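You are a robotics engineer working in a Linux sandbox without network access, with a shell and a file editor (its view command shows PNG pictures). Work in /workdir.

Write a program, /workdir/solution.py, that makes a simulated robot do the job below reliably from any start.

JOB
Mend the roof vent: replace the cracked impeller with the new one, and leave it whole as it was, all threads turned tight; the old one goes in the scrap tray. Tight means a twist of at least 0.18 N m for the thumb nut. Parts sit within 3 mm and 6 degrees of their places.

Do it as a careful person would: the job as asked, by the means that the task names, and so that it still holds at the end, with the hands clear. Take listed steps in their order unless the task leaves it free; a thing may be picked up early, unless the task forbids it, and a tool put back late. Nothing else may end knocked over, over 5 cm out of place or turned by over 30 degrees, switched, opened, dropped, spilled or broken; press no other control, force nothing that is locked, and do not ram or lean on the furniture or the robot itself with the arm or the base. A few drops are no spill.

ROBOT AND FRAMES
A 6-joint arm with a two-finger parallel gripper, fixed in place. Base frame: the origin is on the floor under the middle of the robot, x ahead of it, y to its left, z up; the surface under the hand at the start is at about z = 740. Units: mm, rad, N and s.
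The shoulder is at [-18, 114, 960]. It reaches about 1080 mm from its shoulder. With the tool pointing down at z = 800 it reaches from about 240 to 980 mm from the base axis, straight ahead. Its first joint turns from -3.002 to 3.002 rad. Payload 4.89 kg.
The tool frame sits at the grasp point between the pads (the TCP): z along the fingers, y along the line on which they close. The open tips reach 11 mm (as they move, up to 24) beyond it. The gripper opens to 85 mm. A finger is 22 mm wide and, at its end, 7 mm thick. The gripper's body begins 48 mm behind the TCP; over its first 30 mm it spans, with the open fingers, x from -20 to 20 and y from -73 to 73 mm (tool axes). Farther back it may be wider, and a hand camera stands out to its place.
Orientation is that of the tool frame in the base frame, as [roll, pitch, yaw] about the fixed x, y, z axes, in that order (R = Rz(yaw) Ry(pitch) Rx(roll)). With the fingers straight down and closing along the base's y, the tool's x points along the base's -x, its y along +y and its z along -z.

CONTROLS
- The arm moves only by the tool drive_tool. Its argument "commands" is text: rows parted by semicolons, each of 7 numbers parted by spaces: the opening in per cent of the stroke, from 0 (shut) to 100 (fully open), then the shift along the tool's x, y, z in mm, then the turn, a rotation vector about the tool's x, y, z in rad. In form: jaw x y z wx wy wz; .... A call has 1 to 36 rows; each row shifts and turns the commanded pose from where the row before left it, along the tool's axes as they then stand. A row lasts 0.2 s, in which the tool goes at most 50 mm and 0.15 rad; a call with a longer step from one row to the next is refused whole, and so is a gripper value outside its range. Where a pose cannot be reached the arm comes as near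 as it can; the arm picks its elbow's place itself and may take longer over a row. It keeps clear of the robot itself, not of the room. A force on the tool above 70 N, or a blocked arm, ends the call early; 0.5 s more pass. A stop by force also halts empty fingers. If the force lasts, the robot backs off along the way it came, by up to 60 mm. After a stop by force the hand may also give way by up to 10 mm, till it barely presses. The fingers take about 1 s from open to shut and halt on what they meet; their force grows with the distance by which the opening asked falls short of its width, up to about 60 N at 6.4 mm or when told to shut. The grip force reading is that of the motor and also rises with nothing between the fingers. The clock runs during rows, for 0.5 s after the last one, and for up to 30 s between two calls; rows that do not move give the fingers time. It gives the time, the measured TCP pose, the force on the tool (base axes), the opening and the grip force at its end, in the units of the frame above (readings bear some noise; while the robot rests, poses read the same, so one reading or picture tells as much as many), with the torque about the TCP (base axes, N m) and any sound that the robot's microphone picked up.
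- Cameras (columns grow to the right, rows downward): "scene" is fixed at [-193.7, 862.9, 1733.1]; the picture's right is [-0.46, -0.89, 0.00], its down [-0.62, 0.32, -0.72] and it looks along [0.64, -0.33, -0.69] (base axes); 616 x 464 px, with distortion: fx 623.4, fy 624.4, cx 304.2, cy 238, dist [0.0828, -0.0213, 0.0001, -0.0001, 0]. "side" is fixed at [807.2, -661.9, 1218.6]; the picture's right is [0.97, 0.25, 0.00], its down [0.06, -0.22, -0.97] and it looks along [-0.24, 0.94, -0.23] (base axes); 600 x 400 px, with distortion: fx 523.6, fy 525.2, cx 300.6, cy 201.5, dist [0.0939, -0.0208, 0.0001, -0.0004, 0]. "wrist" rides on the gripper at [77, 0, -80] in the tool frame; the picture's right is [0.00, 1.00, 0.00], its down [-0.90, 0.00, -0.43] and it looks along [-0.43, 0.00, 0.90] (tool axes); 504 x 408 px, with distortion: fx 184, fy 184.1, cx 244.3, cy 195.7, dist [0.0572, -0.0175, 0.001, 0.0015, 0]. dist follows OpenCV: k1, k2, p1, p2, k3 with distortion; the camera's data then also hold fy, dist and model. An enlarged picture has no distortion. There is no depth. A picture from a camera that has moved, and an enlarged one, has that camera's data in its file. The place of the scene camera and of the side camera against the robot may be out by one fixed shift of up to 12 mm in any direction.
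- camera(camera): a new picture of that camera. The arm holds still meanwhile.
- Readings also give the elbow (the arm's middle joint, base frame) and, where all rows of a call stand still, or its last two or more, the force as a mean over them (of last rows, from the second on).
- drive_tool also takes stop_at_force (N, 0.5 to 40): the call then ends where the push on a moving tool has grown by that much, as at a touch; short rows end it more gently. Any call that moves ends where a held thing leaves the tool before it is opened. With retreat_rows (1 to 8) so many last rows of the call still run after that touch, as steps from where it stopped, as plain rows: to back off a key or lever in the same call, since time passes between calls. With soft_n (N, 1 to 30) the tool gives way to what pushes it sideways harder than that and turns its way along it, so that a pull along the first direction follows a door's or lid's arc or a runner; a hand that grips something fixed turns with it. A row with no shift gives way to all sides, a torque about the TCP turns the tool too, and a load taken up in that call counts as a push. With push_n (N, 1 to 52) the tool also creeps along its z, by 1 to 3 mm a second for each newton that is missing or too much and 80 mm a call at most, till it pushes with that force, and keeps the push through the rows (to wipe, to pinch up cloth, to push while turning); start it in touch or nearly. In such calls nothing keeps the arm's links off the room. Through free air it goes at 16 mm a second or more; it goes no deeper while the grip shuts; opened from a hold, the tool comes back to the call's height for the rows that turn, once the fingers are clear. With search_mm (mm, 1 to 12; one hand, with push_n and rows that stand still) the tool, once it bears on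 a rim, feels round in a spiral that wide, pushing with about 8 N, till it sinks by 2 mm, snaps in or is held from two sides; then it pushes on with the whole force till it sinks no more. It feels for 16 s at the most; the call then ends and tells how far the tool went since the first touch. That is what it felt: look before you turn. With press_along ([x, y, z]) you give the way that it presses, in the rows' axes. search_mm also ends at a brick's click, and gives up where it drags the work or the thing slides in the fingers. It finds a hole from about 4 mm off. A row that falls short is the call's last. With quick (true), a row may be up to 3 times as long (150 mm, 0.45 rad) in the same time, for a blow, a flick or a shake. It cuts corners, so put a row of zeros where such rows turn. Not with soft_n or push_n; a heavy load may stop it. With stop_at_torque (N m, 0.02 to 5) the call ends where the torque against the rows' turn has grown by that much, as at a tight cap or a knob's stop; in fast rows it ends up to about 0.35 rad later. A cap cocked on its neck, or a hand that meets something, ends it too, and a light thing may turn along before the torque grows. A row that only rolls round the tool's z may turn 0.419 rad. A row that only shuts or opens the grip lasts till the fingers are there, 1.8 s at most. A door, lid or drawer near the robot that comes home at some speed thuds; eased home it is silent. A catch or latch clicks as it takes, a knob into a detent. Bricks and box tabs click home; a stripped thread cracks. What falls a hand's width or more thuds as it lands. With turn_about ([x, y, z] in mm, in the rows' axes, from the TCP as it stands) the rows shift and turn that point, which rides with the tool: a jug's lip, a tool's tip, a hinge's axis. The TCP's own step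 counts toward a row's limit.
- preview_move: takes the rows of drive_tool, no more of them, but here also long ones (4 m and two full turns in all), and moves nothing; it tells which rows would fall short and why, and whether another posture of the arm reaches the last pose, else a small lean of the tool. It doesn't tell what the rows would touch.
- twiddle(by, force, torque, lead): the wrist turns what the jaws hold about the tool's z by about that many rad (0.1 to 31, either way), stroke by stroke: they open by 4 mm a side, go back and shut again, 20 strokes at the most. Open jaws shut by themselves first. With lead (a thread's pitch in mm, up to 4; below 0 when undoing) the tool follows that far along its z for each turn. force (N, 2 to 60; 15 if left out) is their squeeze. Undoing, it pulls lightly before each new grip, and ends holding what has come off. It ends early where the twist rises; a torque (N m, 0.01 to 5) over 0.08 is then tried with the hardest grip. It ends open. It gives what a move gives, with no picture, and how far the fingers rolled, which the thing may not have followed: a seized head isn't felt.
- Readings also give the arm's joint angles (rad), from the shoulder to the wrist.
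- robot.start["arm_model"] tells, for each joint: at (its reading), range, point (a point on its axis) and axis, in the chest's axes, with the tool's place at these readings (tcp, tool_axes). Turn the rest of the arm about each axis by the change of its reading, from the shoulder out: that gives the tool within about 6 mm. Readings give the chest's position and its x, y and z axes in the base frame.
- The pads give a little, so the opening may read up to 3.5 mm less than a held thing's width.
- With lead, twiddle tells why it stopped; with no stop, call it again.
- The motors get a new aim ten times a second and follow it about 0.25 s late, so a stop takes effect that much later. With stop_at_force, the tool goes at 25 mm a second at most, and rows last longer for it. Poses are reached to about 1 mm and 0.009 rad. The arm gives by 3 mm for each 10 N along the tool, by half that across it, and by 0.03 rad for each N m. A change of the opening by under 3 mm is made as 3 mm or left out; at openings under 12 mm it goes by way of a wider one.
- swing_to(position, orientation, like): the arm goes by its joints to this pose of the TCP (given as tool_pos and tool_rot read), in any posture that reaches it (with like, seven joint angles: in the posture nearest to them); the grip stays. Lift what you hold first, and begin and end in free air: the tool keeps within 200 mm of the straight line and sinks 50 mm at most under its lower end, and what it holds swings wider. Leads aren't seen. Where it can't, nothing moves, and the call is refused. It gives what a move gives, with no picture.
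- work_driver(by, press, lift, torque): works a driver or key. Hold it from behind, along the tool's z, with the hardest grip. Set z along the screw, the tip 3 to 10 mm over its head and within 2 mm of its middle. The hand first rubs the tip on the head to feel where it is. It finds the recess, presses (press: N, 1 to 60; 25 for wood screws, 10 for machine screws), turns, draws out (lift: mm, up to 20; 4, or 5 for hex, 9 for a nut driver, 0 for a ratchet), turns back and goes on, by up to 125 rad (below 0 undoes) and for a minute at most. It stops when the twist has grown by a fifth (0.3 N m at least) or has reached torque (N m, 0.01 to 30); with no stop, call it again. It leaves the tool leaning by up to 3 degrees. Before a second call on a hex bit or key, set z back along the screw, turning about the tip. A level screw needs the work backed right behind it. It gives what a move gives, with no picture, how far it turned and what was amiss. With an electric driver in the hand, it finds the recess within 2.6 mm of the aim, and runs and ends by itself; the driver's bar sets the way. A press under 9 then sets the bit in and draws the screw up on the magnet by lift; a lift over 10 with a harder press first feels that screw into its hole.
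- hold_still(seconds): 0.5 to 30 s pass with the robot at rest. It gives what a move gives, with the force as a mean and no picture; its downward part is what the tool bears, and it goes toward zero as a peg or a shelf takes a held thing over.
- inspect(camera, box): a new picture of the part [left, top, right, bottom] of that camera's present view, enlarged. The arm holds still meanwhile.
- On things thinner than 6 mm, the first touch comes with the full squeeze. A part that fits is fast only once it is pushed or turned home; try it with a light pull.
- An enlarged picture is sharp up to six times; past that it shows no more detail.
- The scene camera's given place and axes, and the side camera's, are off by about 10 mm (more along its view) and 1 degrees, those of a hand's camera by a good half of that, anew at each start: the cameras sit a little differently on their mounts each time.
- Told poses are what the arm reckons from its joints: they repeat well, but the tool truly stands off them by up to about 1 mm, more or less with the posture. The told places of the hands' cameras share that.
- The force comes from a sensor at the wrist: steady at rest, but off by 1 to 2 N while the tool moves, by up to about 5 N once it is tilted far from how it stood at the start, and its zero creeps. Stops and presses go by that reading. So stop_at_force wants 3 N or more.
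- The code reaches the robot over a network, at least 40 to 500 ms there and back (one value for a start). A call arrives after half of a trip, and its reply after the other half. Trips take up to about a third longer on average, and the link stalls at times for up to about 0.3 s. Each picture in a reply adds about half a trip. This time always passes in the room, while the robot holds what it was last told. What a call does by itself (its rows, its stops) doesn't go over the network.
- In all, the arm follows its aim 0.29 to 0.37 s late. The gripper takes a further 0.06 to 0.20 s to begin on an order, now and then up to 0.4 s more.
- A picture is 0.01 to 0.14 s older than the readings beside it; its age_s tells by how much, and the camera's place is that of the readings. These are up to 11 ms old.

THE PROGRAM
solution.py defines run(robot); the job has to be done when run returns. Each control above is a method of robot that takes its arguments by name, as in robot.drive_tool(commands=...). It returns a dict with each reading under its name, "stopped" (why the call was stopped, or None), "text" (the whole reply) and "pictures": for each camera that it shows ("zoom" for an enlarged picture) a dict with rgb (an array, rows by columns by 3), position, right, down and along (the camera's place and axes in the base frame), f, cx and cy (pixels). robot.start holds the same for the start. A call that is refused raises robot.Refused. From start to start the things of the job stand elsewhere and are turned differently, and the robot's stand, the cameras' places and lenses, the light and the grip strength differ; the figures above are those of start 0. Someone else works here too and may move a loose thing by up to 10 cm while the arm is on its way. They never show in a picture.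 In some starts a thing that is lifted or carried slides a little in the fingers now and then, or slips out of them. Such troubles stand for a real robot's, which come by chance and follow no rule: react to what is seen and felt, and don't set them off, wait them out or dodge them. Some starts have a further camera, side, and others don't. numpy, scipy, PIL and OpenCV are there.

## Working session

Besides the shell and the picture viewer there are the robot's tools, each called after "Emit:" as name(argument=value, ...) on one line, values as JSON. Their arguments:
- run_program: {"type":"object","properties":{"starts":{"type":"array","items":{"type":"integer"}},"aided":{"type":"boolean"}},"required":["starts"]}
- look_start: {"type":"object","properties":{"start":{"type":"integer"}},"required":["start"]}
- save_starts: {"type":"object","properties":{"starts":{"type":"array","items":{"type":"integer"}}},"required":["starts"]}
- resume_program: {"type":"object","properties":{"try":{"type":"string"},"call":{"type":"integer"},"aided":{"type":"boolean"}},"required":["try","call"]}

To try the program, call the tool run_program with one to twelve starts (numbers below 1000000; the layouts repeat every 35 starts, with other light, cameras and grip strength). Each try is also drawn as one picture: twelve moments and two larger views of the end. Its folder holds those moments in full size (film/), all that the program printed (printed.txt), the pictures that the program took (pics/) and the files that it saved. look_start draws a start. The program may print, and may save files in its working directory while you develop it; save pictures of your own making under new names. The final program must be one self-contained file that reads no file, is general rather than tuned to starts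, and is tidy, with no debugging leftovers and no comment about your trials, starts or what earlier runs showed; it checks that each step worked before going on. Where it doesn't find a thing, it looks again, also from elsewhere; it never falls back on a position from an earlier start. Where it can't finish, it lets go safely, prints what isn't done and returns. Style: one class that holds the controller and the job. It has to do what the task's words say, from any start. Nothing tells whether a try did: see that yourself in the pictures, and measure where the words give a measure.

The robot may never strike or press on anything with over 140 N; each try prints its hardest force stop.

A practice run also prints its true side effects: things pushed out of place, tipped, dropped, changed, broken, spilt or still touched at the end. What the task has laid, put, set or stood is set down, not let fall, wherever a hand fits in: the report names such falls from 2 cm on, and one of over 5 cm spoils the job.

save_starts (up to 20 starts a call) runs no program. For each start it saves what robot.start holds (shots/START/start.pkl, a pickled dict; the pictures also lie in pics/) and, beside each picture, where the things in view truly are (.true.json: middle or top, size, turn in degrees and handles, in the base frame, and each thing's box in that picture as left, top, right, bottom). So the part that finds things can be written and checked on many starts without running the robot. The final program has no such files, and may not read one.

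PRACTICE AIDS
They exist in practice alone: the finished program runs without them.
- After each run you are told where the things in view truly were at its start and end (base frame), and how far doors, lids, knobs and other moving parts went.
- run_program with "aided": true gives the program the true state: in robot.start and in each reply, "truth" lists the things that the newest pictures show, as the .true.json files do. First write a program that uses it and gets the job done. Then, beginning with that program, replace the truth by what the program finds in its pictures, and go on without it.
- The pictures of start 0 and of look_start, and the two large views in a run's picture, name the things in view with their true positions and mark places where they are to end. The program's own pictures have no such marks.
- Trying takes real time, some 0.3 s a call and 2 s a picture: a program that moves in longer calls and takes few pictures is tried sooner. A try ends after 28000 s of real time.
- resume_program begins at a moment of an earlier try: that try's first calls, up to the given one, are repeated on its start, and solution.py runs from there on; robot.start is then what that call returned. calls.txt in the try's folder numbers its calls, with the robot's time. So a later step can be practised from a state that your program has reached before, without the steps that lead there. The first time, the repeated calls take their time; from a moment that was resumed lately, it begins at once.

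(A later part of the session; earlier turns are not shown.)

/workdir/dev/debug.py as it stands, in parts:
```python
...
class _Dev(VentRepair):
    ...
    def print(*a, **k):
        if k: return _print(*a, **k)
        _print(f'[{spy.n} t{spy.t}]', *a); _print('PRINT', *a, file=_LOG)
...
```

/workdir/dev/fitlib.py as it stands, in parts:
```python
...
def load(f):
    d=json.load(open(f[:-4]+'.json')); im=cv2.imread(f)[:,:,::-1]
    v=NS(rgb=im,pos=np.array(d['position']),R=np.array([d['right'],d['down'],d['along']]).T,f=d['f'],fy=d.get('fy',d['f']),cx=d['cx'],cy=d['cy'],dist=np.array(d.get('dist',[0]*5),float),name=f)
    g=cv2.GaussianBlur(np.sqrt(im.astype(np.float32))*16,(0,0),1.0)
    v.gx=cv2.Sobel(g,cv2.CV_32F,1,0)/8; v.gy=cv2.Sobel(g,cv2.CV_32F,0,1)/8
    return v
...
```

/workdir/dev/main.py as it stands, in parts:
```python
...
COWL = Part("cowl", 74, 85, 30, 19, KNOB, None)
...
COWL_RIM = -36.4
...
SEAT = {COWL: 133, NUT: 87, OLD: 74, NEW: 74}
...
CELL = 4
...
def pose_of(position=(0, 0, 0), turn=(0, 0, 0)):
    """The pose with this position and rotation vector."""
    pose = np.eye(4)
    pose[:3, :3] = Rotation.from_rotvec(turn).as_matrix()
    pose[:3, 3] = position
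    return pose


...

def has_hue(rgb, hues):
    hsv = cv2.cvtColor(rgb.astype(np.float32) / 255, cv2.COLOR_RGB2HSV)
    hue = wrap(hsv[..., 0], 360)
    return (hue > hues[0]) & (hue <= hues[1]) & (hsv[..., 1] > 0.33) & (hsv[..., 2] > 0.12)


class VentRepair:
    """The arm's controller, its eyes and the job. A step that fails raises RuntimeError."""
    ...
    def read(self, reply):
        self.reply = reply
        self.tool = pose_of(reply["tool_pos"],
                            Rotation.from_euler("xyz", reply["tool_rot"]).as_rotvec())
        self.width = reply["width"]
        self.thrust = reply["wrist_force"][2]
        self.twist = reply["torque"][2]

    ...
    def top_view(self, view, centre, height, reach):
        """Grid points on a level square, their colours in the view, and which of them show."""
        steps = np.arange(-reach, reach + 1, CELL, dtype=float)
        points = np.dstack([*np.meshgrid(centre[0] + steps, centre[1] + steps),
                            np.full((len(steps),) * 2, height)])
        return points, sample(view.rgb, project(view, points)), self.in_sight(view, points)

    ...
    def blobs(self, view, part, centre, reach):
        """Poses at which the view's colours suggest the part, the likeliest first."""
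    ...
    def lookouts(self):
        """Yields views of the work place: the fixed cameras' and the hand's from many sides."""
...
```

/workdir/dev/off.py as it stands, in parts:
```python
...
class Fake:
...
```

```bash
cd /workdir; cat dev/debug.py; cat dev/off.py; cat dev/t4.py; cat dev/build.sh; cat dev/mm.py; ls runs; ls shots/0 shots/0/pics
```

```text
# ======== DEV WRAPPER ========
import time as _time, traceback as _tb, pickle as _pk
np.set_printoptions(precision=2, suppress=True, linewidth=200)
_LOG = open('log.txt', 'w', buffering=1)
def _log(*a): print(*a, file=_LOG)
class _Spy:
    def __init__(s, r): s.r = r; s.start = r.start; s.Refused = r.Refused; s.n = 0; s.truth = {}; s.t = 0
    def __getattr__(s, name):
        def call(**k):
            s.n += 1
            rep = getattr(s.r, name)(**k)
            for t in rep.get('truth', []) or []: s.truth[t['name']] = t
            if 'tool_pos' in rep and name not in ('camera', 'inspect'):
                s.t = rep['t']
                who = [f.name for f in _tb.extract_stack()[:-1] if f.name not in ('<module>','run','mend','follow','_wrapped')][-3:]
                extra = [l[:75] for l in rep['text'].split('\n') if l.split(':')[0] not in ('t','tool_pos','tool_rot','wrist_force','torque','width','grip_force','joint angles','elbow','chest position','chest axes',"joints allow a turn about the tool's z of",'mean force')]
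                _log(f"{s.n} t{rep['t']}", '/'.join(who), rep['tool_pos'], rep['tool_rot'], 'F', rep['wrist_force'], 'Tz', rep['torque'][2], 'w', rep['width'], *extra)
            return rep
        return call
_TRUE = {'cowl': 'vent cowl'}
_CNT = [0]
def _desc(p): return f"{p[:3,3]} tilt {np.degrees(tilt_of(p)):.1f} yaw {np.degrees(yaw_of(p)):.1f}"
class _Dev(VentRepair):
    def match(s, view, part, guess, *a, **k):
        t0 = _time.process_time(); fit = super().match(view, part, guess, *a, **k); _CNT[0] += 1
        tr = s.robot.truth.get(_TRUE.get(part.name, part.name))
        _log(f"  MATCH#{_CNT[0]} {s.robot.n} {part.name} {view.camera} held={bool(s.held)} guess {guess[:3,3]} ->", f"q {fit.quality:.2f} n {len(fit.points)} {_desc(fit.pose)}" if fit else None, f"cpu {_time.process_time()-t0:.1f}", tr and f"TRUE {tr['centre'][:2]} {tr['foot_top_z'][1]} tilt {tr['tilt']} yaw {tr['yaw']}")
        st = {k: getattr(s, k) for k in ('tool', 'width', 'bench', 'vent', 'mount', 'held', 'grip')}; st['held'] = s.held and s.held.name
        v = {k: x for k, x in vars(view).items() if k not in ('tensor', 'rgb')}; v['png'] = cv2.imencode('.png', view.rgb)[1].tobytes()
        _pk.dump(dict(state=st, view=v, part=part.name, guess=guess, pose=fit and fit.pose, q=fit and fit.quality, truth=tr), open(f'm{_CNT[0]:03d}.pkl', 'wb'))
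        return fit
    def adjust(s, fits, top=None):
        k = super().adjust(fits, top); _log('  ADJUST', k, s.mount[:3, 3], np.degrees(Rotation.from_matrix(s.mount[:3, :3]).as_rotvec())); return k
    def check_grip(s):
        g = s.grip; super().check_grip(); d = inv(g) @ s.grip
        _log('  GRIP', s.held.name, 'pos', s.grip[:3, 3], 'change', s.grip[:3, 3] - g[:3, 3], 'rot', np.degrees(Rotation.from_matrix(s.grip[:3, :3] @ g[:3, :3].T).as_rotvec()))
    def spot_tray(s, view):
        r = super().spot_tray(view); _log('  TRAY', r, s.tray is not None and _desc(s.tray), s.robot.truth.get('scrap', {}).get('top')); return r
    def bring(s, part, deliver, *a):
        _log('==== BRING', part.name, deliver.__name__, 'call', s.robot.n); return super().bring(part, deliver, *a)
_print = print
def run(robot):
    global print
    spy = _Spy(robot)
    def print(*a, **k):
        if k: return _print(*a, **k)
        _print(f'[{spy.n} t{spy.t}]', *a); _print('PRINT', *a, file=_LOG)
    _Dev(spy).mend()
import sys,pickle,json,glob,time; sys.path.insert(0,'/workdir/dev')
import main as M; from main import *; from mont import mont
np.set_printoptions(precision=2, suppress=True, linewidth=200)
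class Fake:
    def __init__(s,n): s.start=pickle.load(open(f'/workdir/shots/{n}/start.pkl','rb'))
def pic(f):
    d=json.load(open(f[:-4]+'.json')); d['rgb']=cv2.imread(f)[:,:,::-1]; return d
PARTS={p.name:p for p in (COWL,NUT,OLD,NEW)}
def loadm(f):
    d=pickle.load(open(f,'rb')); j=VentRepair(Fake(0)); vars(j).update(d['state']); j.held=PARTS.get(j.held)
    v=SimpleNamespace(**d['view']); v.rgb=cv2.imdecode(np.frombuffer(v.png,np.uint8),1); return j,j.with_edges(v),PARTS[d['part']],d
def draw(j,v,part,pose,txt=''):
    im=v.rgb[:,:,::-1].copy()
    if pose is not None:
        _,px,n=j.outline(v,part,pose); ok=np.isfinite(j.snap(v,px,n,1.5))
        for p,o in zip(px,ok): cv2.circle(im,tuple(np.round(p*16).astype(int)),14,(0,255,0) if o else (255,0,255),-1,cv2.LINE_AA,4)
    cv2.putText(im,txt,(4,14),0,0.45,(0,255,255),1); return im
def desc(p): return f"{p[:3,3]} tilt {np.degrees(tilt_of(p)):.1f} yaw {np.degrees(yaw_of(p)):.1f}"
from off import *
for s in range(35):
    j=VentRepair(Fake(s)); v=j.lenses['scene']
    tr=[t for t in json.load(open(f'/workdir/shots/{s}/pics/000_scene.true.json'))['things'] if t['name']=='vent cowl']
    b=j.blobs(v,COWL,j.arm_axis,1100)
    print(s,[int(norm(p[:2,3]-tr[0]['centre'][:2])) for p in b] if tr else None,end='; ')
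print()
e=pose_of([1.02,-2.69,-4.25],np.radians([0.41,-0.21,-0.71]))
for f,part,g,w in [('005_start1/pics/043',NUT,(490,615,829),85),('005_start1/pics/058',NUT,(494,611,826),28),('007_start1/pics/085',NUT,(492,611,888),28),('007_start1/pics/093',NUT,(320,570,753),40),('007_start1/pics/125',OLD,(492,611,892),28),('007_start1/pics/133',OLD,(620,469,782),40),('008_start1/pics/147',NEW,(357,739,778),40),('008_start1/pics/153',NEW,(491,611,877),28),('004_start1/pics/003',COWL,(491,611,877),85)]:
    j=VentRepair(Fake(1)); j.mount=e; j.width=w
    v=j.with_edges(j.view_of('wrist',pic(f'/workdir/runs/{f}_zoom.png'))); j.tool=v.told@inv(j.told_mount)
    t=time.time(); fit=j.match(v,part,pose_of(g)); print(f,part.name,fit and (round(fit.quality,2),desc(fit.pose)),round(time.time()-t,1))
cd /workdir; cat dev/main.py dev/debug.py > solution.py; python3 -c "import ast;ast.parse(open('solution.py').read())"
import sys,cv2,numpy as np,os
sys.path.insert(0,'/workdir/dev')
from mont import mont
out=sys.argv[1]; cols=int(sys.argv[2]); sc=float(sys.argv[3])
ims=[]
for f in sys.argv[4:]:
    im=cv2.imread(f); im=cv2.resize(im,None,fx=sc,fy=sc,interpolation=cv2.INTER_AREA if sc<1 else cv2.INTER_CUBIC)
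    cv2.putText(im,'/'.join(f.split('/')[-3::2])[:-4],(5,15),0,0.45,(0,255,255),1); ims.append(im)
cv2.imwrite(out,mont(ims,cols))
003_start1
004_start1
005_start1
006_start1
007_start1
008_start1
009_start1
010_start1
011_start1
012_start1
012_start17
012_start2
012_start28
012_start4
012_start6
013_start1
shots/0:
pics
start.pkl

shots/0/pics:
000_scene.json
000_scene.png
000_scene.true.json
000_side.json
000_side.png
000_side.true.json
000_wrist.json
000_wrist.png
000_wrist.true.json
```

```bash
cd /workdir; sed -n 345,705p dev/main.py
```

```text
    # ---- Fitting a part's edges to a picture ----

    @staticmethod
    def core_edges(part, eye):
        """Points and tangents of the edges of the gripped cylinder, seen from the eye."""
        toward, distance = np.arctan2(eye[1], eye[0]), np.hypot(eye[0], eye[1])
        edges = []
        for radius, height, half in part.rings:
            near = np.arccos(min(radius / distance, 1))
            span = {"all": (0, 6.15), "near": (-0.9 * near, 0.9 * near),
                    "far": (near, 2 * np.pi - near)}[half]
            if span[1] > span[0]:
                count = int((span[1] - span[0]) * np.sqrt(radius) * 2) + 2
                edges.append(arc(radius, height, toward + np.linspace(*span, count)))
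        radius = part.waist / 2
        if distance > 2 * radius:
            flanks = toward + np.arccos(radius / distance) * np.array([-1, 1])
            edges += [line(top, top - part.bite * UP, 6) for top in arc(radius, -1, flanks)[0]]
        return edges

    @staticmethod
    def outer_edges(part, eye):
        """The same for the cowl's rim or an impeller's blades."""
        if part == NUT:
            return []
        if part == COWL:
            return [arc(part.radius, COWL_RIM, np.arange(0, 6.28, 0.07))]
        corners = np.array([(r, side * w, 0) for (r, w), side in
                            ((BLADE_ROOT, -1), (BLADE_TIP, -1), (BLADE_TIP, 1), (BLADE_ROOT, 1))])
        edges = []
        for angle in np.arange(5) * BLADE_GAP:
            blade = pose_of(BLADE_LEVEL * UP, angle * UP) @ pose_of(turn=(BLADE_TWIST, 0, 0))
            outline = apply(blade, corners)
            edges += [line(start, end, 8) for start, end in zip(outline, outline[1:])]
        points, tangents = map(np.vstack, zip(*edges))
        to_hub_top = (eye - points) * (-points[:, 2:] / (eye[2] - points[:, 2:]))
        shown = np.all([norm((points + share * to_hub_top)[:, :2], axis=1) > part.waist / 2 + 1
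                        for share in (0.25, 0.5, 0.75, 1)], axis=0)
        return [(points[shown], tangents[shown])]

    def outline(self, view, part, pose, core=True, outer=True):
        """The visible edge points of a part at this pose, with their pixels and normals."""
        eye = apply(inv(pose), view.pose[:3, 3])
        edges = (self.core_edges(part, eye) if core else []) + (
            self.outer_edges(part, eye) if outer else [])
        points, tangents = map(np.vstack, zip(*edges))
        shown = self.in_sight(view, apply(pose, points))
        points, tangents = points[shown], tangents[shown]
        pixels = project(view, apply(pose, points))
        along = project(view, apply(pose, points + 0.1 * tangents)) - pixels
        normals = along[:, ::-1] * (1, -1) / (norm(along, axis=1, keepdims=True) + 1e-9)
        return points, pixels, normals

    @staticmethod
    def snap(view, pixels, normals, window):
        """The way along each normal to the nearest clear edge; nan where there is none."""
        if not len(pixels):
            return np.zeros(0)
        offsets = np.arange(-window - 1, window + 1.1, 0.5)
        tensor = sample(view.tensor, pixels[:, None] + offsets[:, None] * normals[:, None])
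        x, y = normals.T
        across = np.einsum("nkc,cn->nk", tensor, [x * x, y * y, 2 * x * y])
        left, middle, right = across[:, :-2], across[:, 1:-1], across[:, 2:]
        peak = ((middle > left) & (middle >= right) & (middle > view.noise)
                & (middle > 0.7 * tensor[:, 1:-1, :2].sum(2)))
        exact = offsets[1:-1] + 0.25 * (right - left) / np.maximum(2 * middle - left - right, 1e-9)
        merit = peak * middle / (middle + 4 * view.noise) / (1 + (offsets[1:-1] / window) ** 2)
        best = np.arange(len(pixels)), merit.argmax(1)
        return np.where(peak[best], exact[best], np.nan)

    def refine(self, view, part, pose, windows, outer):
        """Draws the pose onto the picture's edges. Returns it with its matches and quality."""
        for window in windows:
            points, pixels, normals = self.outline(view, part, pose, outer=outer)
            offsets = self.snap(view, pixels, normals, window)
            good = np.isfinite(offsets)
            if good.sum() < 30:
                return None
            points, normals = points[good], normals[good]
            pixels = pixels[good] + offsets[good, None] * normals

            def misfit(change):
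                moved = apply(pose @ pose_of(change[:3], change[3:]), points)
                return np.r_[((project(view, moved) - pixels) * normals).sum(1),
                             change * (0.02, 0.02, 0.02, 2, 2, 2)]

            solution = least_squares(misfit, np.zeros(6), loss="cauchy", f_scale=window / 3,
                                     x_scale="jac", max_nfev=12)
            pose = pose @ pose_of(solution.x[:3], solution.x[3:])
        tolerance = max(1.0, 0.3 * view.f[0] / norm(pose[:3, 3] - view.pose[:3, 3]))
        quality = (abs(solution.fun[:-6]) < tolerance).sum() / len(good)
        return SimpleNamespace(pose=pose, quality=quality, view=view,
                               points=points, pixels=pixels, normals=normals)

    def placings(self, view, part, guess):
        """The likeliest poses of the part's core anywhere in the picture, near the guess's."""
        xx, yy, xy = cv2.split(view.tensor)
        field = np.dstack([xx - yy, 2 * xy]) / (xx + yy + 4 * view.noise)[..., None]
        field = cv2.GaussianBlur(field.astype(np.float32), (0, 0), 2)[::2, ::2].copy()
        eye, found = view.pose[:3, 3], []
        for scale, *tilt in product((0.86, 0.93, 1, 1.07, 1.15), (-0.3, 0, 0.3), (-0.3, 0, 0.3)):
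            pose = guess @ pose_of(turn=(*tilt, 0))
            pose[:3, 3] = eye + scale * (guess[:3, 3] - eye)
            _, pixels, normals = self.outline(view, part, pose, outer=False)
            if len(pixels) < 40:
                continue
            corner = pixels.min(0)
            cells = np.rint((pixels - corner) / 2).astype(int)
            stencil = np.zeros((*(cells.max(0)[::-1] + 1), 2), np.float32)
            x, y = normals.T
            np.add.at(stencil, (cells[:, 1], cells[:, 0]), np.c_[x * x - y * y, 2 * x * y])
            _, score, _, best = cv2.minMaxLoc(cv2.matchTemplate(field, stencil, cv2.TM_CCORR))
            depth = apply(inv(view.pose), pose[:3, 3])[2]
            pose[:3, 3] += view.pose[:3, :2] @ ((2 * np.array(best) - corner) * depth / view.f)
            found.append((score / len(pixels), pose))
        return [pose for _, pose in sorted(found, key=lambda entry: -entry[0])[:5]]

    def with_blades_turned(self, view, part, pose):
        """The pose, turned about its axis to where the blades' edges fit best."""
        def fitting(turned):
            _, pixels, normals = self.outline(view, part, turned, core=False)
            return np.isfinite(self.snap(view, pixels, normals, 3)).sum()

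        angles = np.linspace(-BLADE_GAP / 2, BLADE_GAP / 2, 36, endpoint=False)
        return max((pose @ pose_of(turn=angle * UP) for angle in angles), key=fitting)

    def colour_suits(self, view, part, pose):
        points = apply(pose, np.vstack([arc(radius, height, np.arange(0, 6.28, 0.3))[0]
                                        for radius, height in ((9, 0), (13.5, -3))]))
        rgb = sample(view.rgb, project(view, points)[None])
        if part.hues:
            return has_hue(rgb, part.hues).mean() > 0.3
        return has_hue(rgb, (RED[0], BRASS[1])).mean() < 0.3

    def match(self, view, part, guess):
        """The best fit of the part in an enlarged view, or None if it does not show."""
        fits = []
        for pose in self.placings(view, part, guess):
            fit = self.refine(view, part, pose, (5, 3, 2), outer=False)
            if fit and part != NUT:
                pose = fit.pose if part == COWL else self.with_blades_turned(view, part, fit.pose)
                fit = self.refine(view, part, pose, (9, 5, 3, 2), outer=True)
            if fit and self.colour_suits(view, part, fit.pose):
                fits.append(fit)
                if fit.quality > 0.8:
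                    break
        best = max(fits, key=lambda fit: fit.quality, default=None)
        return best if best and best.quality > 0.55 else None

    def sight(self, part, guess, slack, camera="wrist"):
        """Looks for the part within the slack of the guessed pose, without moving."""
        middle = apply(guess, -0.4 * part.height * UP)
        return self.match(self.zoom(camera, middle, part.radius + slack), part, guess)

    # ---- Finding things ----

    def blobs(self, view, part, centre, reach):
        """Poses at which the view's colours suggest the part, the likeliest first."""
        height = self.bench + (SEAT[COWL] if self.vent is None else part.height)
        points, rgb, shown = self.top_view(view, centre, height - 0.15 * part.height, reach)
        radius = part.waist / 2 if part == COWL else part.radius
        if part.hues:
            mask = has_hue(rgb, part.hues)
        else:
            grey = cv2.cvtColor(rgb, cv2.COLOR_RGB2GRAY)
            around = cv2.medianBlur(grey, int(4 * radius / CELL) * 2 + 1)
            mask = (grey < (0.55 if part == COWL else 0.8) * around) & ~has_hue(rgb, (-180, 180))
        offsets = np.arange(-2.5 * radius, 2.5 * radius + 1, CELL)
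        distance = np.hypot(*np.meshgrid(offsets, offsets)) / radius
        inside, outside = distance < 0.9, (distance > 1.4) & (distance < 2.5)
        score = cv2.filter2D((mask & shown).astype(np.float32), -1,
                             inside / inside.sum() - outside / outside.sum())
        peaks = (score > 0.2) & (score == cv2.dilate(score, np.ones((15, 15))))
        places = points[peaks][np.argsort(
            norm(points[peaks][:, :2] - centre[:2], axis=1) / 1000 - score[peaks])]
        return [pose_of((x, y, height)) for x, y, _ in places[:5]]

    def lookouts(self):
        """Yields views of the work place: the fixed cameras' and the hand's from many sides."""
        if self.vent is None:
            yield self.look("scene")
            start = self.facing(self.tool[:3, 3])
            places = [self.arm_axis * (1, 1, 0) + (600 * np.cos(a), 600 * np.sin(a), 0)
                      for a in start + np.array([0.2, 0.7, -0.3, 1.2, -0.8])]
            stations = [(place + (self.bench + 320) * UP, 0) for place in places]
        else:
            stations = [(self.beside_vent(ahead, left, height), roll) for ahead, left, height, roll
                        in ((-90, 0, 240, 0), (0, 130, 200, 0), (0, -130, 200, 0),
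                            (-10, 0, 200, SWING), (-220, 150, 240, 0), (-220, -150, 240, 0))]
        for position, roll in stations:
            self.travel(self.pointing_down(position, roll))
            yield self.look()
        yield self.look("scene")

    def beside_vent(self, ahead, left, height):
        """A position by the vent, counted along and across the arm's line to it."""
        x, y = (self.vent - self.arm_axis)[:2]
        return apply(pose_of(self.vent, np.arctan2(y, x) * UP), np.array([ahead, left, height]))

    def search(self, part):
        """Yields rough poses of the part, looking from one place after another."""
        for view in self.lookouts():
            centre = self.arm_axis if self.vent is None else self.vent
            if part in self.where:
                centre = self.where[part][:3, 3]
            for guess in self.blobs(view, part, centre, 1100 if self.vent is None else 450):
                fit = self.sight(part, guess, 25, view.camera)
                if fit:
                    yield fit.pose
                    break

    def examine(self, part, guess):
        """Brings the hand over the guess and measures the part there. None if it isn't there."""
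        for _ in range(3):
            self.travel(self.hover(part, guess))
            fit = self.sight(part, guess, 16)
            if not fit:
                return None
            shift, guess = norm(fit.pose[:3, 3] - guess[:3, 3]), fit.pose
            if shift < 10:
                return guess
        return None

    def find(self, part):
        """Measures the part where it was last, or else searches; the hand ends over it."""
        self.jaws(part.waist + 16)
        last = self.where.get(part)
        pose = None if last is None else self.examine(part, last)
        if pose is None:
            poses = (self.examine(part, guess) for guess in self.search(part))
            pose = next((pose for pose in poses if pose is not None), None)
        if pose is None:
            raise RuntimeError(f"the {part.name} is nowhere to be seen")
        if last is not None and part in (COWL, NUT):
            pose = pose @ pose_of(turn=(yaw_of(last) - yaw_of(pose)) * UP)
        self.where[part] = pose
        return pose

    def spot_tray(self, view):
        """Notes the tray's pose on the bench if the view shows it. Returns whether it does."""
        red, shown = True, True
        for height in (0, TRAY_RIM):
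            points, rgb, visible = self.top_view(view, self.vent, self.bench + height, 440)
            if self.held and view.camera == "wrist":
                load = apply(self.tool @ self.grip, BLADE_LEVEL * UP) - view.pose[:3, 3]
                rays = points - view.pose[:3, 3]
                visible &= norm(np.cross(rays, load), axis=2) > self.held.radius * norm(rays, axis=2)
            red, shown = red & has_hue(rgb, RED), shown & visible
        votes = (np.where(red, 1, -0.5) * shown).astype(np.float32)
        x, y = np.meshgrid(*[np.arange(-120, 121, CELL)] * 2)
        found = []
        for yaw in np.arange(0, np.pi / 2, 0.05):
            edge = np.maximum(abs(x * np.cos(yaw) + y * np.sin(yaw)),
                              abs(y * np.cos(yaw) - x * np.sin(yaw))) - TRAY_SIDE / 2
            stencil = (edge < 0) * 1.0 - ((edge > 0) & (edge < 14))
            _, score, _, cell = cv2.minMaxLoc(cv2.filter2D(votes, -1, stencil))
            found.append((score / (edge < 0).sum(), cell[::-1], yaw))
        score, cell, yaw = max(found)
        if score > 0.3:
            self.tray = pose_of((*points[cell][:2], self.bench), yaw * UP)
        return score > 0.3

    def find_tray(self):
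        if not self.spot_tray(self.look()) and not any(map(self.spot_tray, self.lookouts())):
            raise RuntimeError("the scrap tray is nowhere to be seen")

    def survey(self):
        """Maps how much bare bench there is about each point near the vent."""
        self.travel(self.pointing_down(self.beside_vent(-150, 0, 280)))
        view = self.look()
        self.spot_tray(view)
        points, rgb, shown = self.top_view(view, self.vent, self.bench, 480)
        tone = cv2.GaussianBlur(np.log(rgb.astype(np.float32) + 10), (0, 0), 1.3)
        plain = shown & (np.hypot(*np.gradient(tone, axis=(0, 1))).max(2) < 0.022)
        _, labels = cv2.connectedComponents(plain.astype(np.uint8), connectivity=4)
        near = plain & (norm(points - self.vent, axis=2) < 280)
        bare = labels == np.bincount(labels[near], minlength=2)[1:].argmax() + 1
        self.floor = points, CELL * cv2.distanceTransform(bare.astype(np.uint8), cv2.DIST_L2, 5)

    def clear_spot(self, part):
        """The point of the bench nearest the vent with room for the part and the hand."""
        points, room = self.floor
        wanted = part.radius + 45
        merit = np.minimum(room, wanted) - 0.05 * norm(points - self.vent, axis=2)
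        distance = norm((points - self.arm_axis)[..., :2], axis=2)
        merit[(room < part.radius + 12) | (distance < 380) | (distance > 860)] = -np.inf
        if not np.isfinite(merit.max()):
            raise RuntimeError(f"there is no room to put the {part.name} down")
        return points[np.unravel_index(merit.argmax(), merit.shape)]

    def block_spot(self, spot, radius):
        points, room = self.floor
        self.floor = points, np.minimum(room, norm(points - spot, axis=2) - radius)

    # ---- Measuring the vent and the wrist camera ----

    def adjust(self, fits, top=None):
        """Solves for the camera's mount and the knob's place; top is its height, if felt."""
        def misfit(values):
            mount, errors = pose_of(values[:3], values[3:6]), []
            for fit in fits:
                fit.view.pose = fit.view.told @ mount
                pixels = project(fit.view, fit.points @ levelled[id(fit)].T + values[6:])
                errors.append(((pixels - fit.pixels) * fit.normals).sum(1))
            errors = np.concatenate(errors)
            return np.r_[errors / np.sqrt(1 + abs(errors)), values[:3] / 10, values[3:6] * 50,
                         0 if top is None else 100 * (values[8] - top)]

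        levelled = {id(fit): pose_of(turn=yaw_of(fit.pose) * UP)[:3, :3] for fit in fits}
        solution = least_squares(misfit, np.r_[np.zeros(6), fits[0].pose[:3, 3]], x_scale="jac")
        if np.median(abs(solution.fun)) > 0.8:
            raise RuntimeError("the views of the cowl do not agree")
        self.mount = pose_of(solution.x[:3], solution.x[3:6])
        return solution.x[6:]

    def measure_vent(self):
        """Views the cowl from all round and feels its knob: gives the vent, bench and mount."""
        self.jaws(STROKE)
        for rough in self.search(COWL):
            guess = pose_of((*rough[:2, 3], self.bench + SEAT[COWL]))
            self.travel(self.pointing_down(guess[:3, 3] + 100 * UP))
            fit = self.sight(COWL, guess, 50)
            if fit:
                break
        else:
            raise RuntimeError("the vent is nowhere to be seen")
        knob, fits = fit.pose[:3, 3], []
        for left, height, roll, lean in ((40, 75, 0, 0), (-40, 75, 0, 0), (0, 50, 0, 0.3),
                                         (0, 45, 2.1, 0), (0, 45, 0, 0), (0, 45, -2.1, 0)):
            station = self.pointing_down(knob + height * UP, roll, lean) @ pose_of((0, left, 0))
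            self.move(self.within_reach(station))
            fits.append(self.sight(COWL, pose_of(knob), 20))
        fits = [fit for fit in fits if fit]
        if len(fits) < 5:
            raise RuntimeError("the cowl did not show from all sides")
        knob = self.adjust(fits)
        self.jaws(0)
        self.move(self.within_reach(self.pointing_down(knob + (tip_reach(0) + 15) * UP)))
        touched = self.feel(-30 * UP)
        top = self.tool[2, 3] - tip_reach(0)
        self.move(self.within_reach(raised(self.aim, 25)))
        if not touched:
            raise RuntimeError("the fingers did not meet the cowl's knob")
        knob = self.adjust(fits, top)
        self.bench = top - SEAT[COWL]
        self.vent = np.array([*knob[:2], self.bench])
        self.where[COWL] = pose_of(knob)

    # ---- Handling parts ----

    def off_axis(self, pose):
        return norm(pose[:2, 3] - self.vent[:2])

    def seated(self, part, pose):
        return (self.off_axis(pose) < 2.5 and tilt_of(pose) < 0.07
                and abs(pose[2, 3] - self.bench - SEAT[part]) < 1.6)

    def underside(self):
        """The height of the held part's foot."""
        return apply(self.tool @ self.grip, -self.held.height * UP)[2]
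```

View /workdir/start0/pics/000_scene.png

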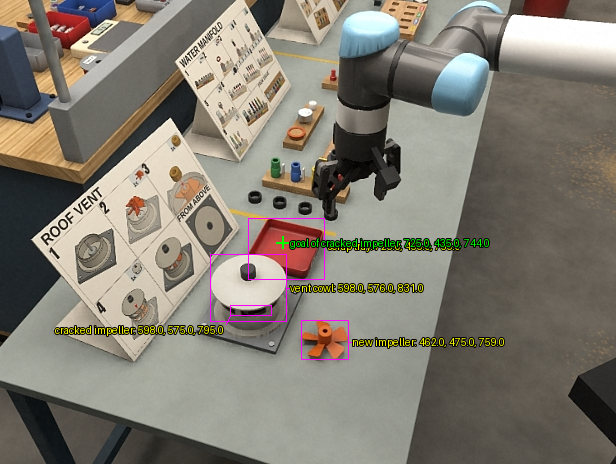

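```bash
cd /workdir; sed -n 318,346p dev/main.py; python3 dev/mm.py /tmp/a.png 5 0.62 $(for i in $(seq 0 19); do echo shots/$i/pics/000_scene.png; done); python3 dev/mm.py /tmp/b.png 5 0.62 $(for i in $(seq 0 19); do echo shots/$i/pics/000_wrist.png; done)
```

```text
        dx, dy = (cv2.Sobel(smooth, cv2.CV_32F, *order) / 8 for order in ((1, 0), (0, 1)))
        view.tensor = np.dstack([(dx * dx).sum(2), (dy * dy).sum(2), (dx * dy).sum(2)])
        view.noise = 2.5 * np.median(view.tensor[..., :2].sum(2)) + 0.2
        return view

    def in_sight(self, view, points):
        """Which of the points are in the picture and not behind the gripper."""
        pixels = project(view, points)
        shown = ((pixels > 3) & (pixels < np.array(view.rgb.shape[1::-1]) - 4)).all(-1)
        if view.camera != "wrist":
            return shown
        eye = apply(inv(self.tool), view.pose[:3, 3])
        rays = apply(inv(self.tool), points) - eye
        for plane in (13, 0, -13):
            share = (plane - eye[0]) / np.minimum(rays[..., 0], -1e-6)
            aside = abs(eye[1] + share * rays[..., 1]) - self.width / 2
            behind = tip_reach(self.width) + 2 - eye[2] - share * rays[..., 2]
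            shown &= ~((share < 1) & (behind > 0) & ((aside > -0.7) | (behind > 50))
                       & (aside < 16 + 1.3 * behind))
        return shown

    def top_view(self, view, centre, height, reach):
        """Grid points on a level square, their colours in the view, and which of them show."""
        steps = np.arange(-reach, reach + 1, CELL, dtype=float)
        points = np.dstack([*np.meshgrid(centre[0] + steps, centre[1] + steps),
                            np.full((len(steps),) * 2, height)])
        return points, sample(view.rgb, project(view, points)), self.in_sight(view, points)

    # ---- Fitting a part's edges to a picture ----
```

View /tmp/a.png

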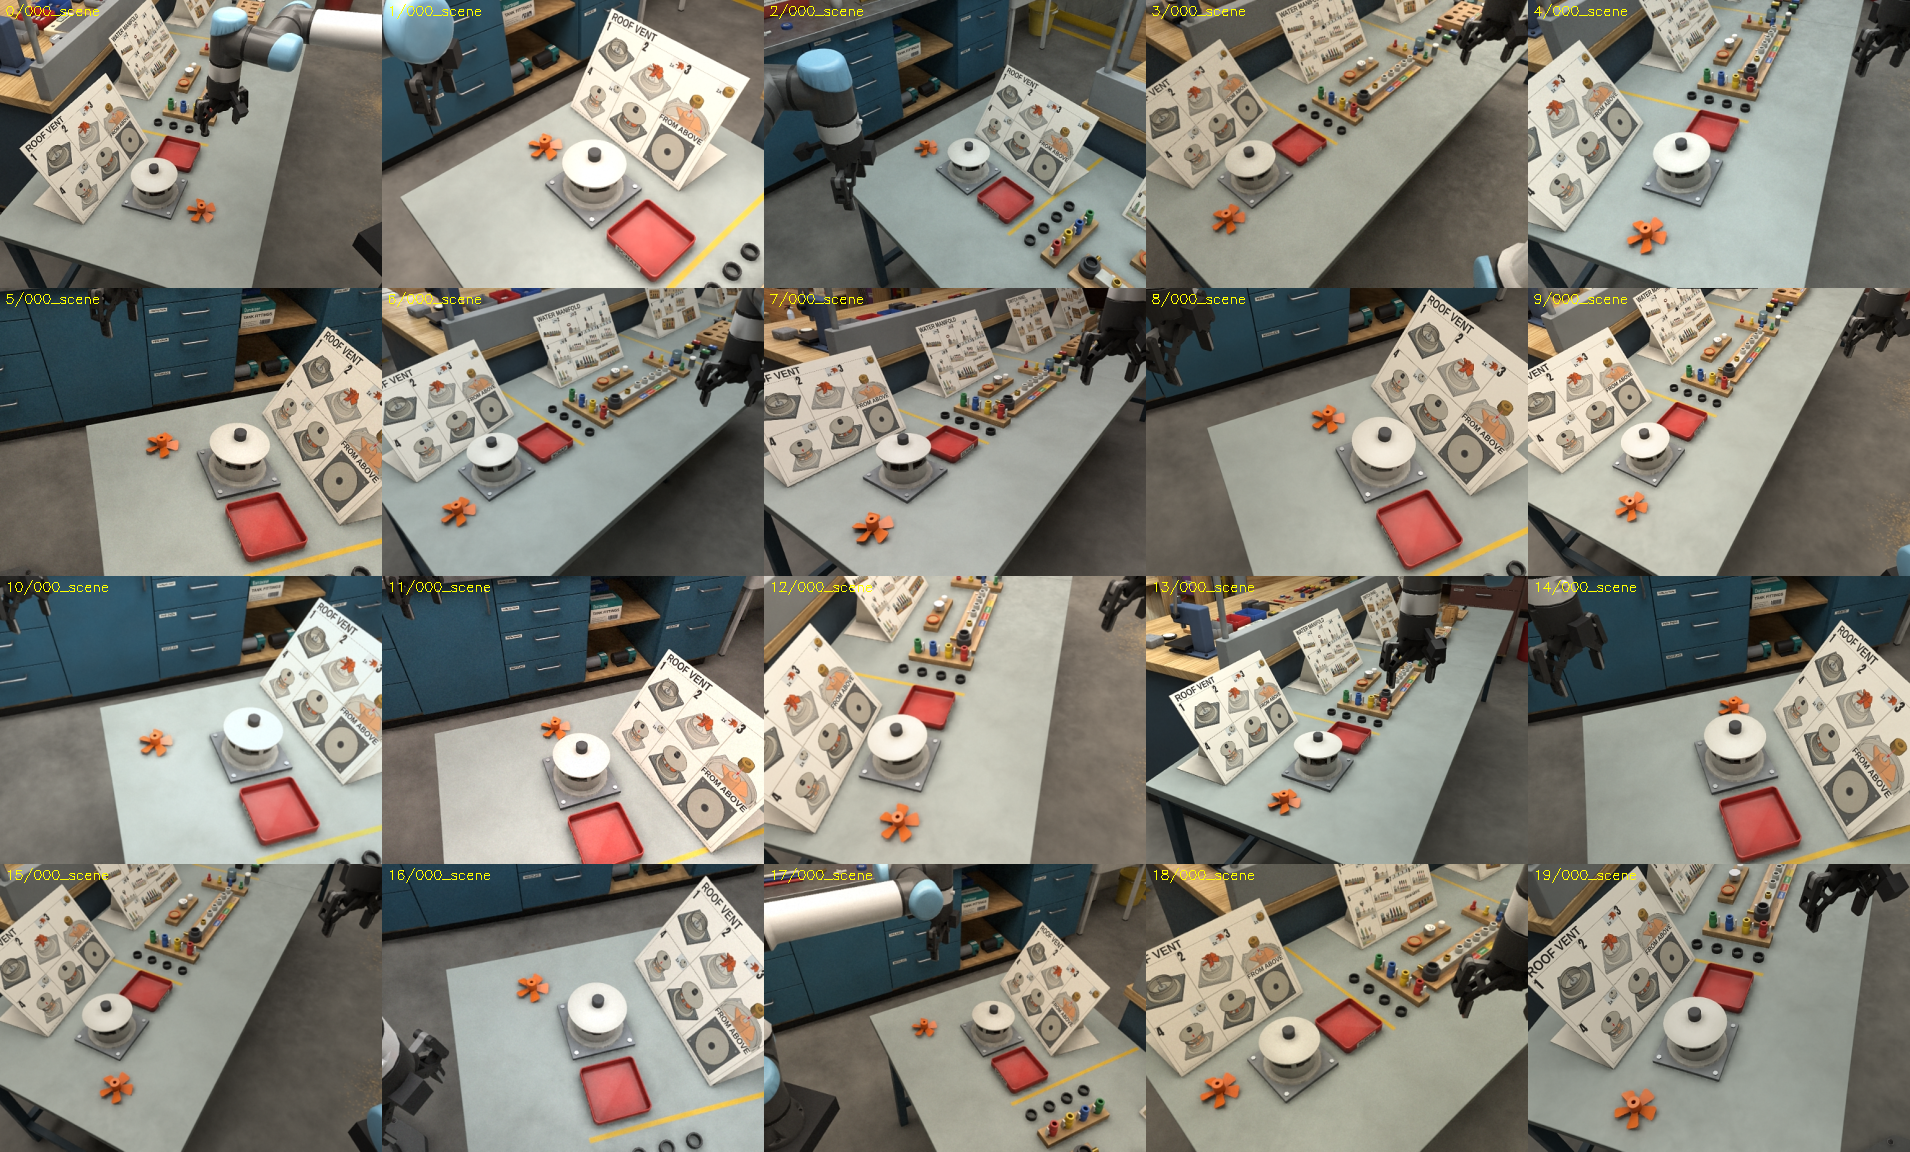

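View /tmp/b.png

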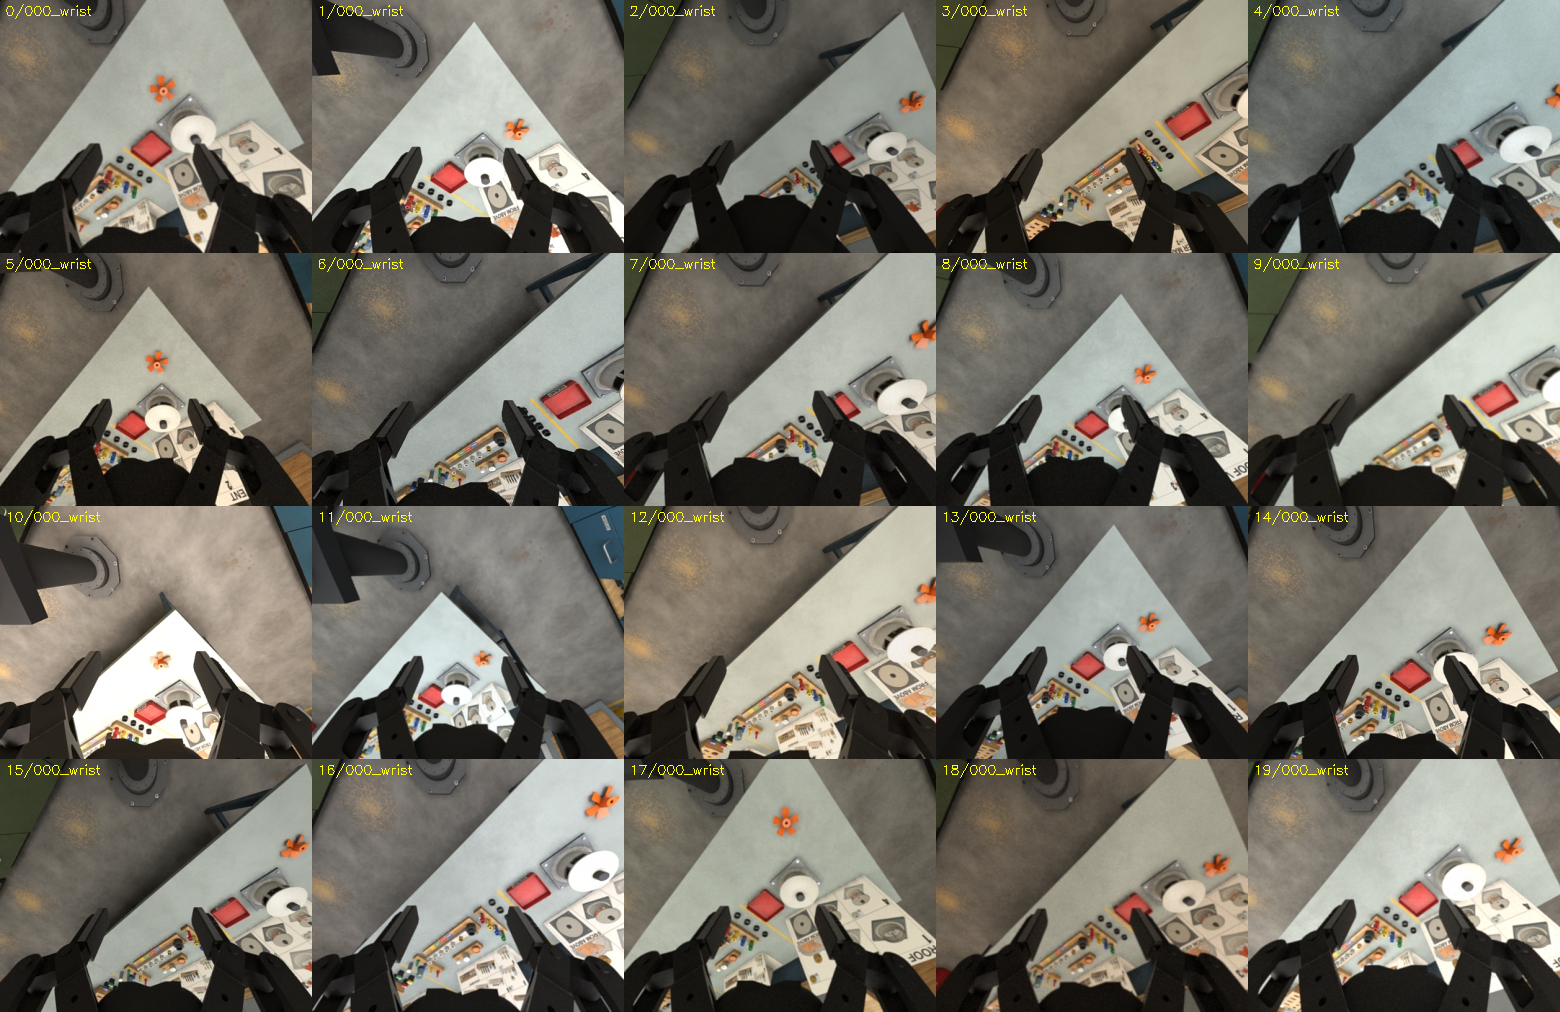

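```bash
cd /workdir; python3 - <<'EOF'
import re
s=open('dev/main.py').read()
a=s.index('    def blobs(self'); b=s.index('    def lookouts(self')
s=s[:a]+'''    def blobs(self, view, part, centre, reach):
        """Poses at which the view's colours suggest the part, the likeliest first."""
        height = self.bench + (SEAT[COWL] if self.vent is None else part.height)
        points, rgb, shown = self.top_view(view, centre, height - min(0.4 * part.height, 9), reach)
        grey = rgb.mean(2) + 5
        if part == COWL:
            _, hat, hat_shown = self.top_view(view, centre, height + COWL_RIM + 4, reach)
            hat = hat.mean(2) + 5
            bright = ring_mean(hat * hat_shown, 42, 66) / (ring_mean(hat_shown, 42, 66) + 1e-3) + 1
            uneven = ring_mean(abs(hat - bright) * hat_shown, 42, 66)
            score = (bright - ring_mean(grey, 0, 11)) / bright - 2 * uneven / bright
        else:
            mask = has_hue(rgb, part.hues) if part.hues else (
                (grey < 0.8 * ring_mean(grey, 70, 120)) & ~has_hue(rgb, (-180, 180)))
            score = (ring_mean(mask & shown, 0, 0.9 * part.radius)
                     - ring_mean(mask & shown, 1.4 * part.radius, 2.5 * part.radius))
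        score = score * shown
        peaks = (score > 0.15) & (score == cv2.dilate(score, np.ones((15, 15))))
        return [pose_of((x, y, height)) for x, y, _ in points[peaks][np.argsort(-score[peaks])][:5]]

'''+s[b:]
s=s.replace('''def has_hue(rgb''','''def ring_mean(image, inner, outer):
    """The mean of a top view between these distances from each of its points."""
    offsets = CELL * np.arange(-(outer // CELL), outer // CELL + 1)
    distance = np.hypot(*np.meshgrid(offsets, offsets))
    ring = (distance >= inner) & (distance < outer)
    return cv2.filter2D(image.astype(np.float32), -1, ring / ring.sum())


def has_hue(rgb''')
open('dev/main.py','w').write(s)
EOF
cd dev; cat > t5.py <<'EOF'
from off import *
for s in range(35):
    j=VentRepair(Fake(s)); v=j.lenses['scene']
    tr=[t for t in json.load(open(f'/workdir/shots/{s}/pics/000_scene.true.json'))['things'] if t['name']=='vent cowl']
    b=j.blobs(v,COWL,j.arm_axis,1100)
    print(s,[int(norm(p[:2,3]-tr[0]['centre'][:2])) for p in b] if tr else None,end='; ')
EOF
python3 t5.py
```

```text
0 [1346, 399, 437, 667, 238]; 1 [376, 459, 778, 392, 350]; 2 [650, 503, 608, 393, 517]; 3 [901, 371, 505, 1085, 439]; 4 [367, 405, 237, 374, 743]; 5 [383, 572, 640, 688, 514]; 6 [399, 703, 456, 292, 612]; 7 [421, 740, 368, 468, 438]; 8 [376, 565, 143, 410, 558]; 9 [410, 457, 710, 357, 261]; 10 [393, 369, 629, 883, 358]; 11 [936, 919, 527, 331, 82]; 12 [379, 350, 431, 761, 917]; 13 [547, 463, 1025, 678, 504]; 14 [1129, 487, 329, 516, 454]; 15 [722, 411, 541, 328, 495]; 16 [505, 612, 376, 175, 526]; 17 [1304, 449, 508, 1018, 1353]; 18 [579, 433, 414, 247, 541]; 19 [374, 337, 382, 454, 360]; 20 [521, 125, 339, 601, 538]; 21 [396, 558, 523, 327, 339]; 22 [296, 657, 331, 796, 884]; 23 [1084, 383, 435, 1164, 379]; 24 [1720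, 399, 635, 609, 1653]; 25 [541, 506, 633, 1168, 1132]; 26 [402, 531, 620, 605, 563]; 27 [370, 555, 764, 594, 409]; 28 [1151, 925, 301, 204, 425]; 29 [382, 331, 276, 343, 545]; 30 [378, 639, 326, 531, 303]; 31 [364, 542, 423, 460, 558]; 32 [586, 116, 557, 442, 539]; 33 [409, 359, 464, 371, 413]; 34 [364, 601, 643, 444, 814]; 
```

```bash
cd /workdir/dev; cat > t6.py <<'EOF'
from off import *
j=VentRepair(Fake(4)); v=j.lenses['scene']
print(json.load(open(f'/workdir/shots/4/pics/000_scene.true.json'))['things'][:3])
print(j.arm_axis, v.pose, v.f, v.centre, v.dist)
p,rgb,sh=j.top_view(v,j.arm_axis,864,1100)
cv2.imwrite('/tmp/a.png',rgb[:,:,::-1]*sh[...,None].astype(np.uint8))
print([q[:3,3] for q in j.blobs(v,COWL,j.arm_axis,1100)])
EOF
python3 t6.py
```

```text
[{'name': 'new impeller', 'centre': [558.0, 758.0, 759.0], 'size': [89.0, 93.0, 38.0], 'yaw': 161.0, 'tilt': 0, 'foot_top_z': [740.0, 778.0], 'box': [160, 350, 224, 409]}, {'name': 'vent cowl', 'centre': [704.0, 612.0, 831.0], 'size': [148.0, 148.0, 85.0], 'yaw': -45.0, 'tilt': 0, 'foot_top_z': [788.0, 873.0], 'box': [201, 213, 294, 292]}, {'name': 'cracked impeller', 'centre': [705.0, 611.0, 795.0], 'size': [89.0, 93.0, 38.0], 'yaw': -45.0, 'tilt': 0, 'foot_top_z': [776.0, 814.0], 'box': [226, 271, 277, 284]}]
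[ 60.    0.1 960. ] [[  -0.42   -0.63    0.66   71.1 ]
 [  -0.91    0.29   -0.3   805.1 ]
 [   0.     -0.73   -0.69 1482.2 ]
 [   0.      0.      0.      1.  ]] [557.2 558. ] [304.2 238. ] [ 0.08 -0.02  0.   -0.    0.  ]
[array([388. , 800.1, 873. ]), array([544. , 984.1, 873. ]), array([916. , 504.1, 873. ]), array([820. , 968.1, 873. ]), array([1144. ,   12.1,  873. ])]
```

View /tmp/a.png

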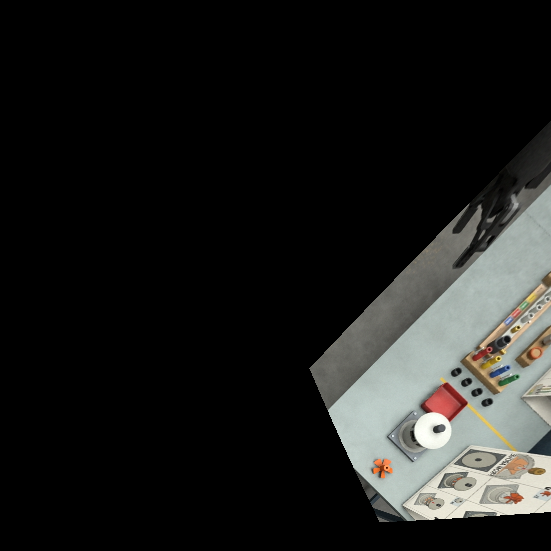

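```bash
cd /workdir; python3 - <<'EOF'
s=open('dev/main.py').read()
a=s.index('            _, hat, hat_shown'); b=s.index('        else:\n            mask = has_hue(rgb, part.hues)')
s=s[:a]+'''            hat = self.top_view(view, centre, height + COWL_RIM + 4, reach)[1].mean(2) + 5
            bright = ring_mean(hat, 46, 66)
            spread = np.sqrt(abs(ring_mean(hat ** 2, 46, 66) - bright ** 2))
            score = (bright - ring_mean(np.where(shown, grey, 255), 0, 11) - 2 * spread) / bright
'''+s[b:]
open('dev/main.py','w').write(s)
EOF
cd dev; python3 t5.py
```

```text
0 [1343, 27, 238, 418, 654]; 1 [4, 132, 399, 255, 165]; 2 [44, 393, 161, 390, 514]; 3 [16, 1113, 222, 952, 912]; 4 [16, 272, 514, 462, 455]; 5 [30, 186, 748, 693, 268]; 6 [4, 249, 729, 295, 450]; 7 [315, 11, 733, 498, 272]; 8 [5, 151, 339, 597, 392]; 9 [15, 457, 252, 447, 470]; 10 [25, 249, 883, 924, 420]; 11 [35, 82, 936, 348, 972]; 12 [29, 269, 430, 442, 803]; 13 [300, 25, 678, 547, 372]; 14 [8, 500, 515, 367, 545]; 15 [15, 495, 280, 465, 508]; 16 [2, 179, 369, 283]; 17 [39, 1301, 263, 769, 397]; 18 [19, 210, 453, 608, 450]; 19 [8, 248, 467, 488, 478]; 20 [32, 125, 408, 502, 471]; 21 [14, 523, 227, 488, 463]; 22 [16, 304, 845, 805, 433]; 23 [43, 232, 1176, 1084, 410]; 24 [1653, 34, 1260, 1751, 609]; 25 [3, 504, 106, 354, 310]; 26 [10, 100, 371, 256, 594]; 27 [15, 104, 315, 270, 789]; 28 [11, 1143, 456, 408, 715]; 29 [18, 222, 500, 478, 90]; 30 [25, 277, 527, 603, 489]; 31 [10, 176, 380, 505, 290]; 32 [35, 120, 585, 421]; 33 [9, 129, 340, 424, 482]; 34 [20, 91, 303, 780]; 
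```

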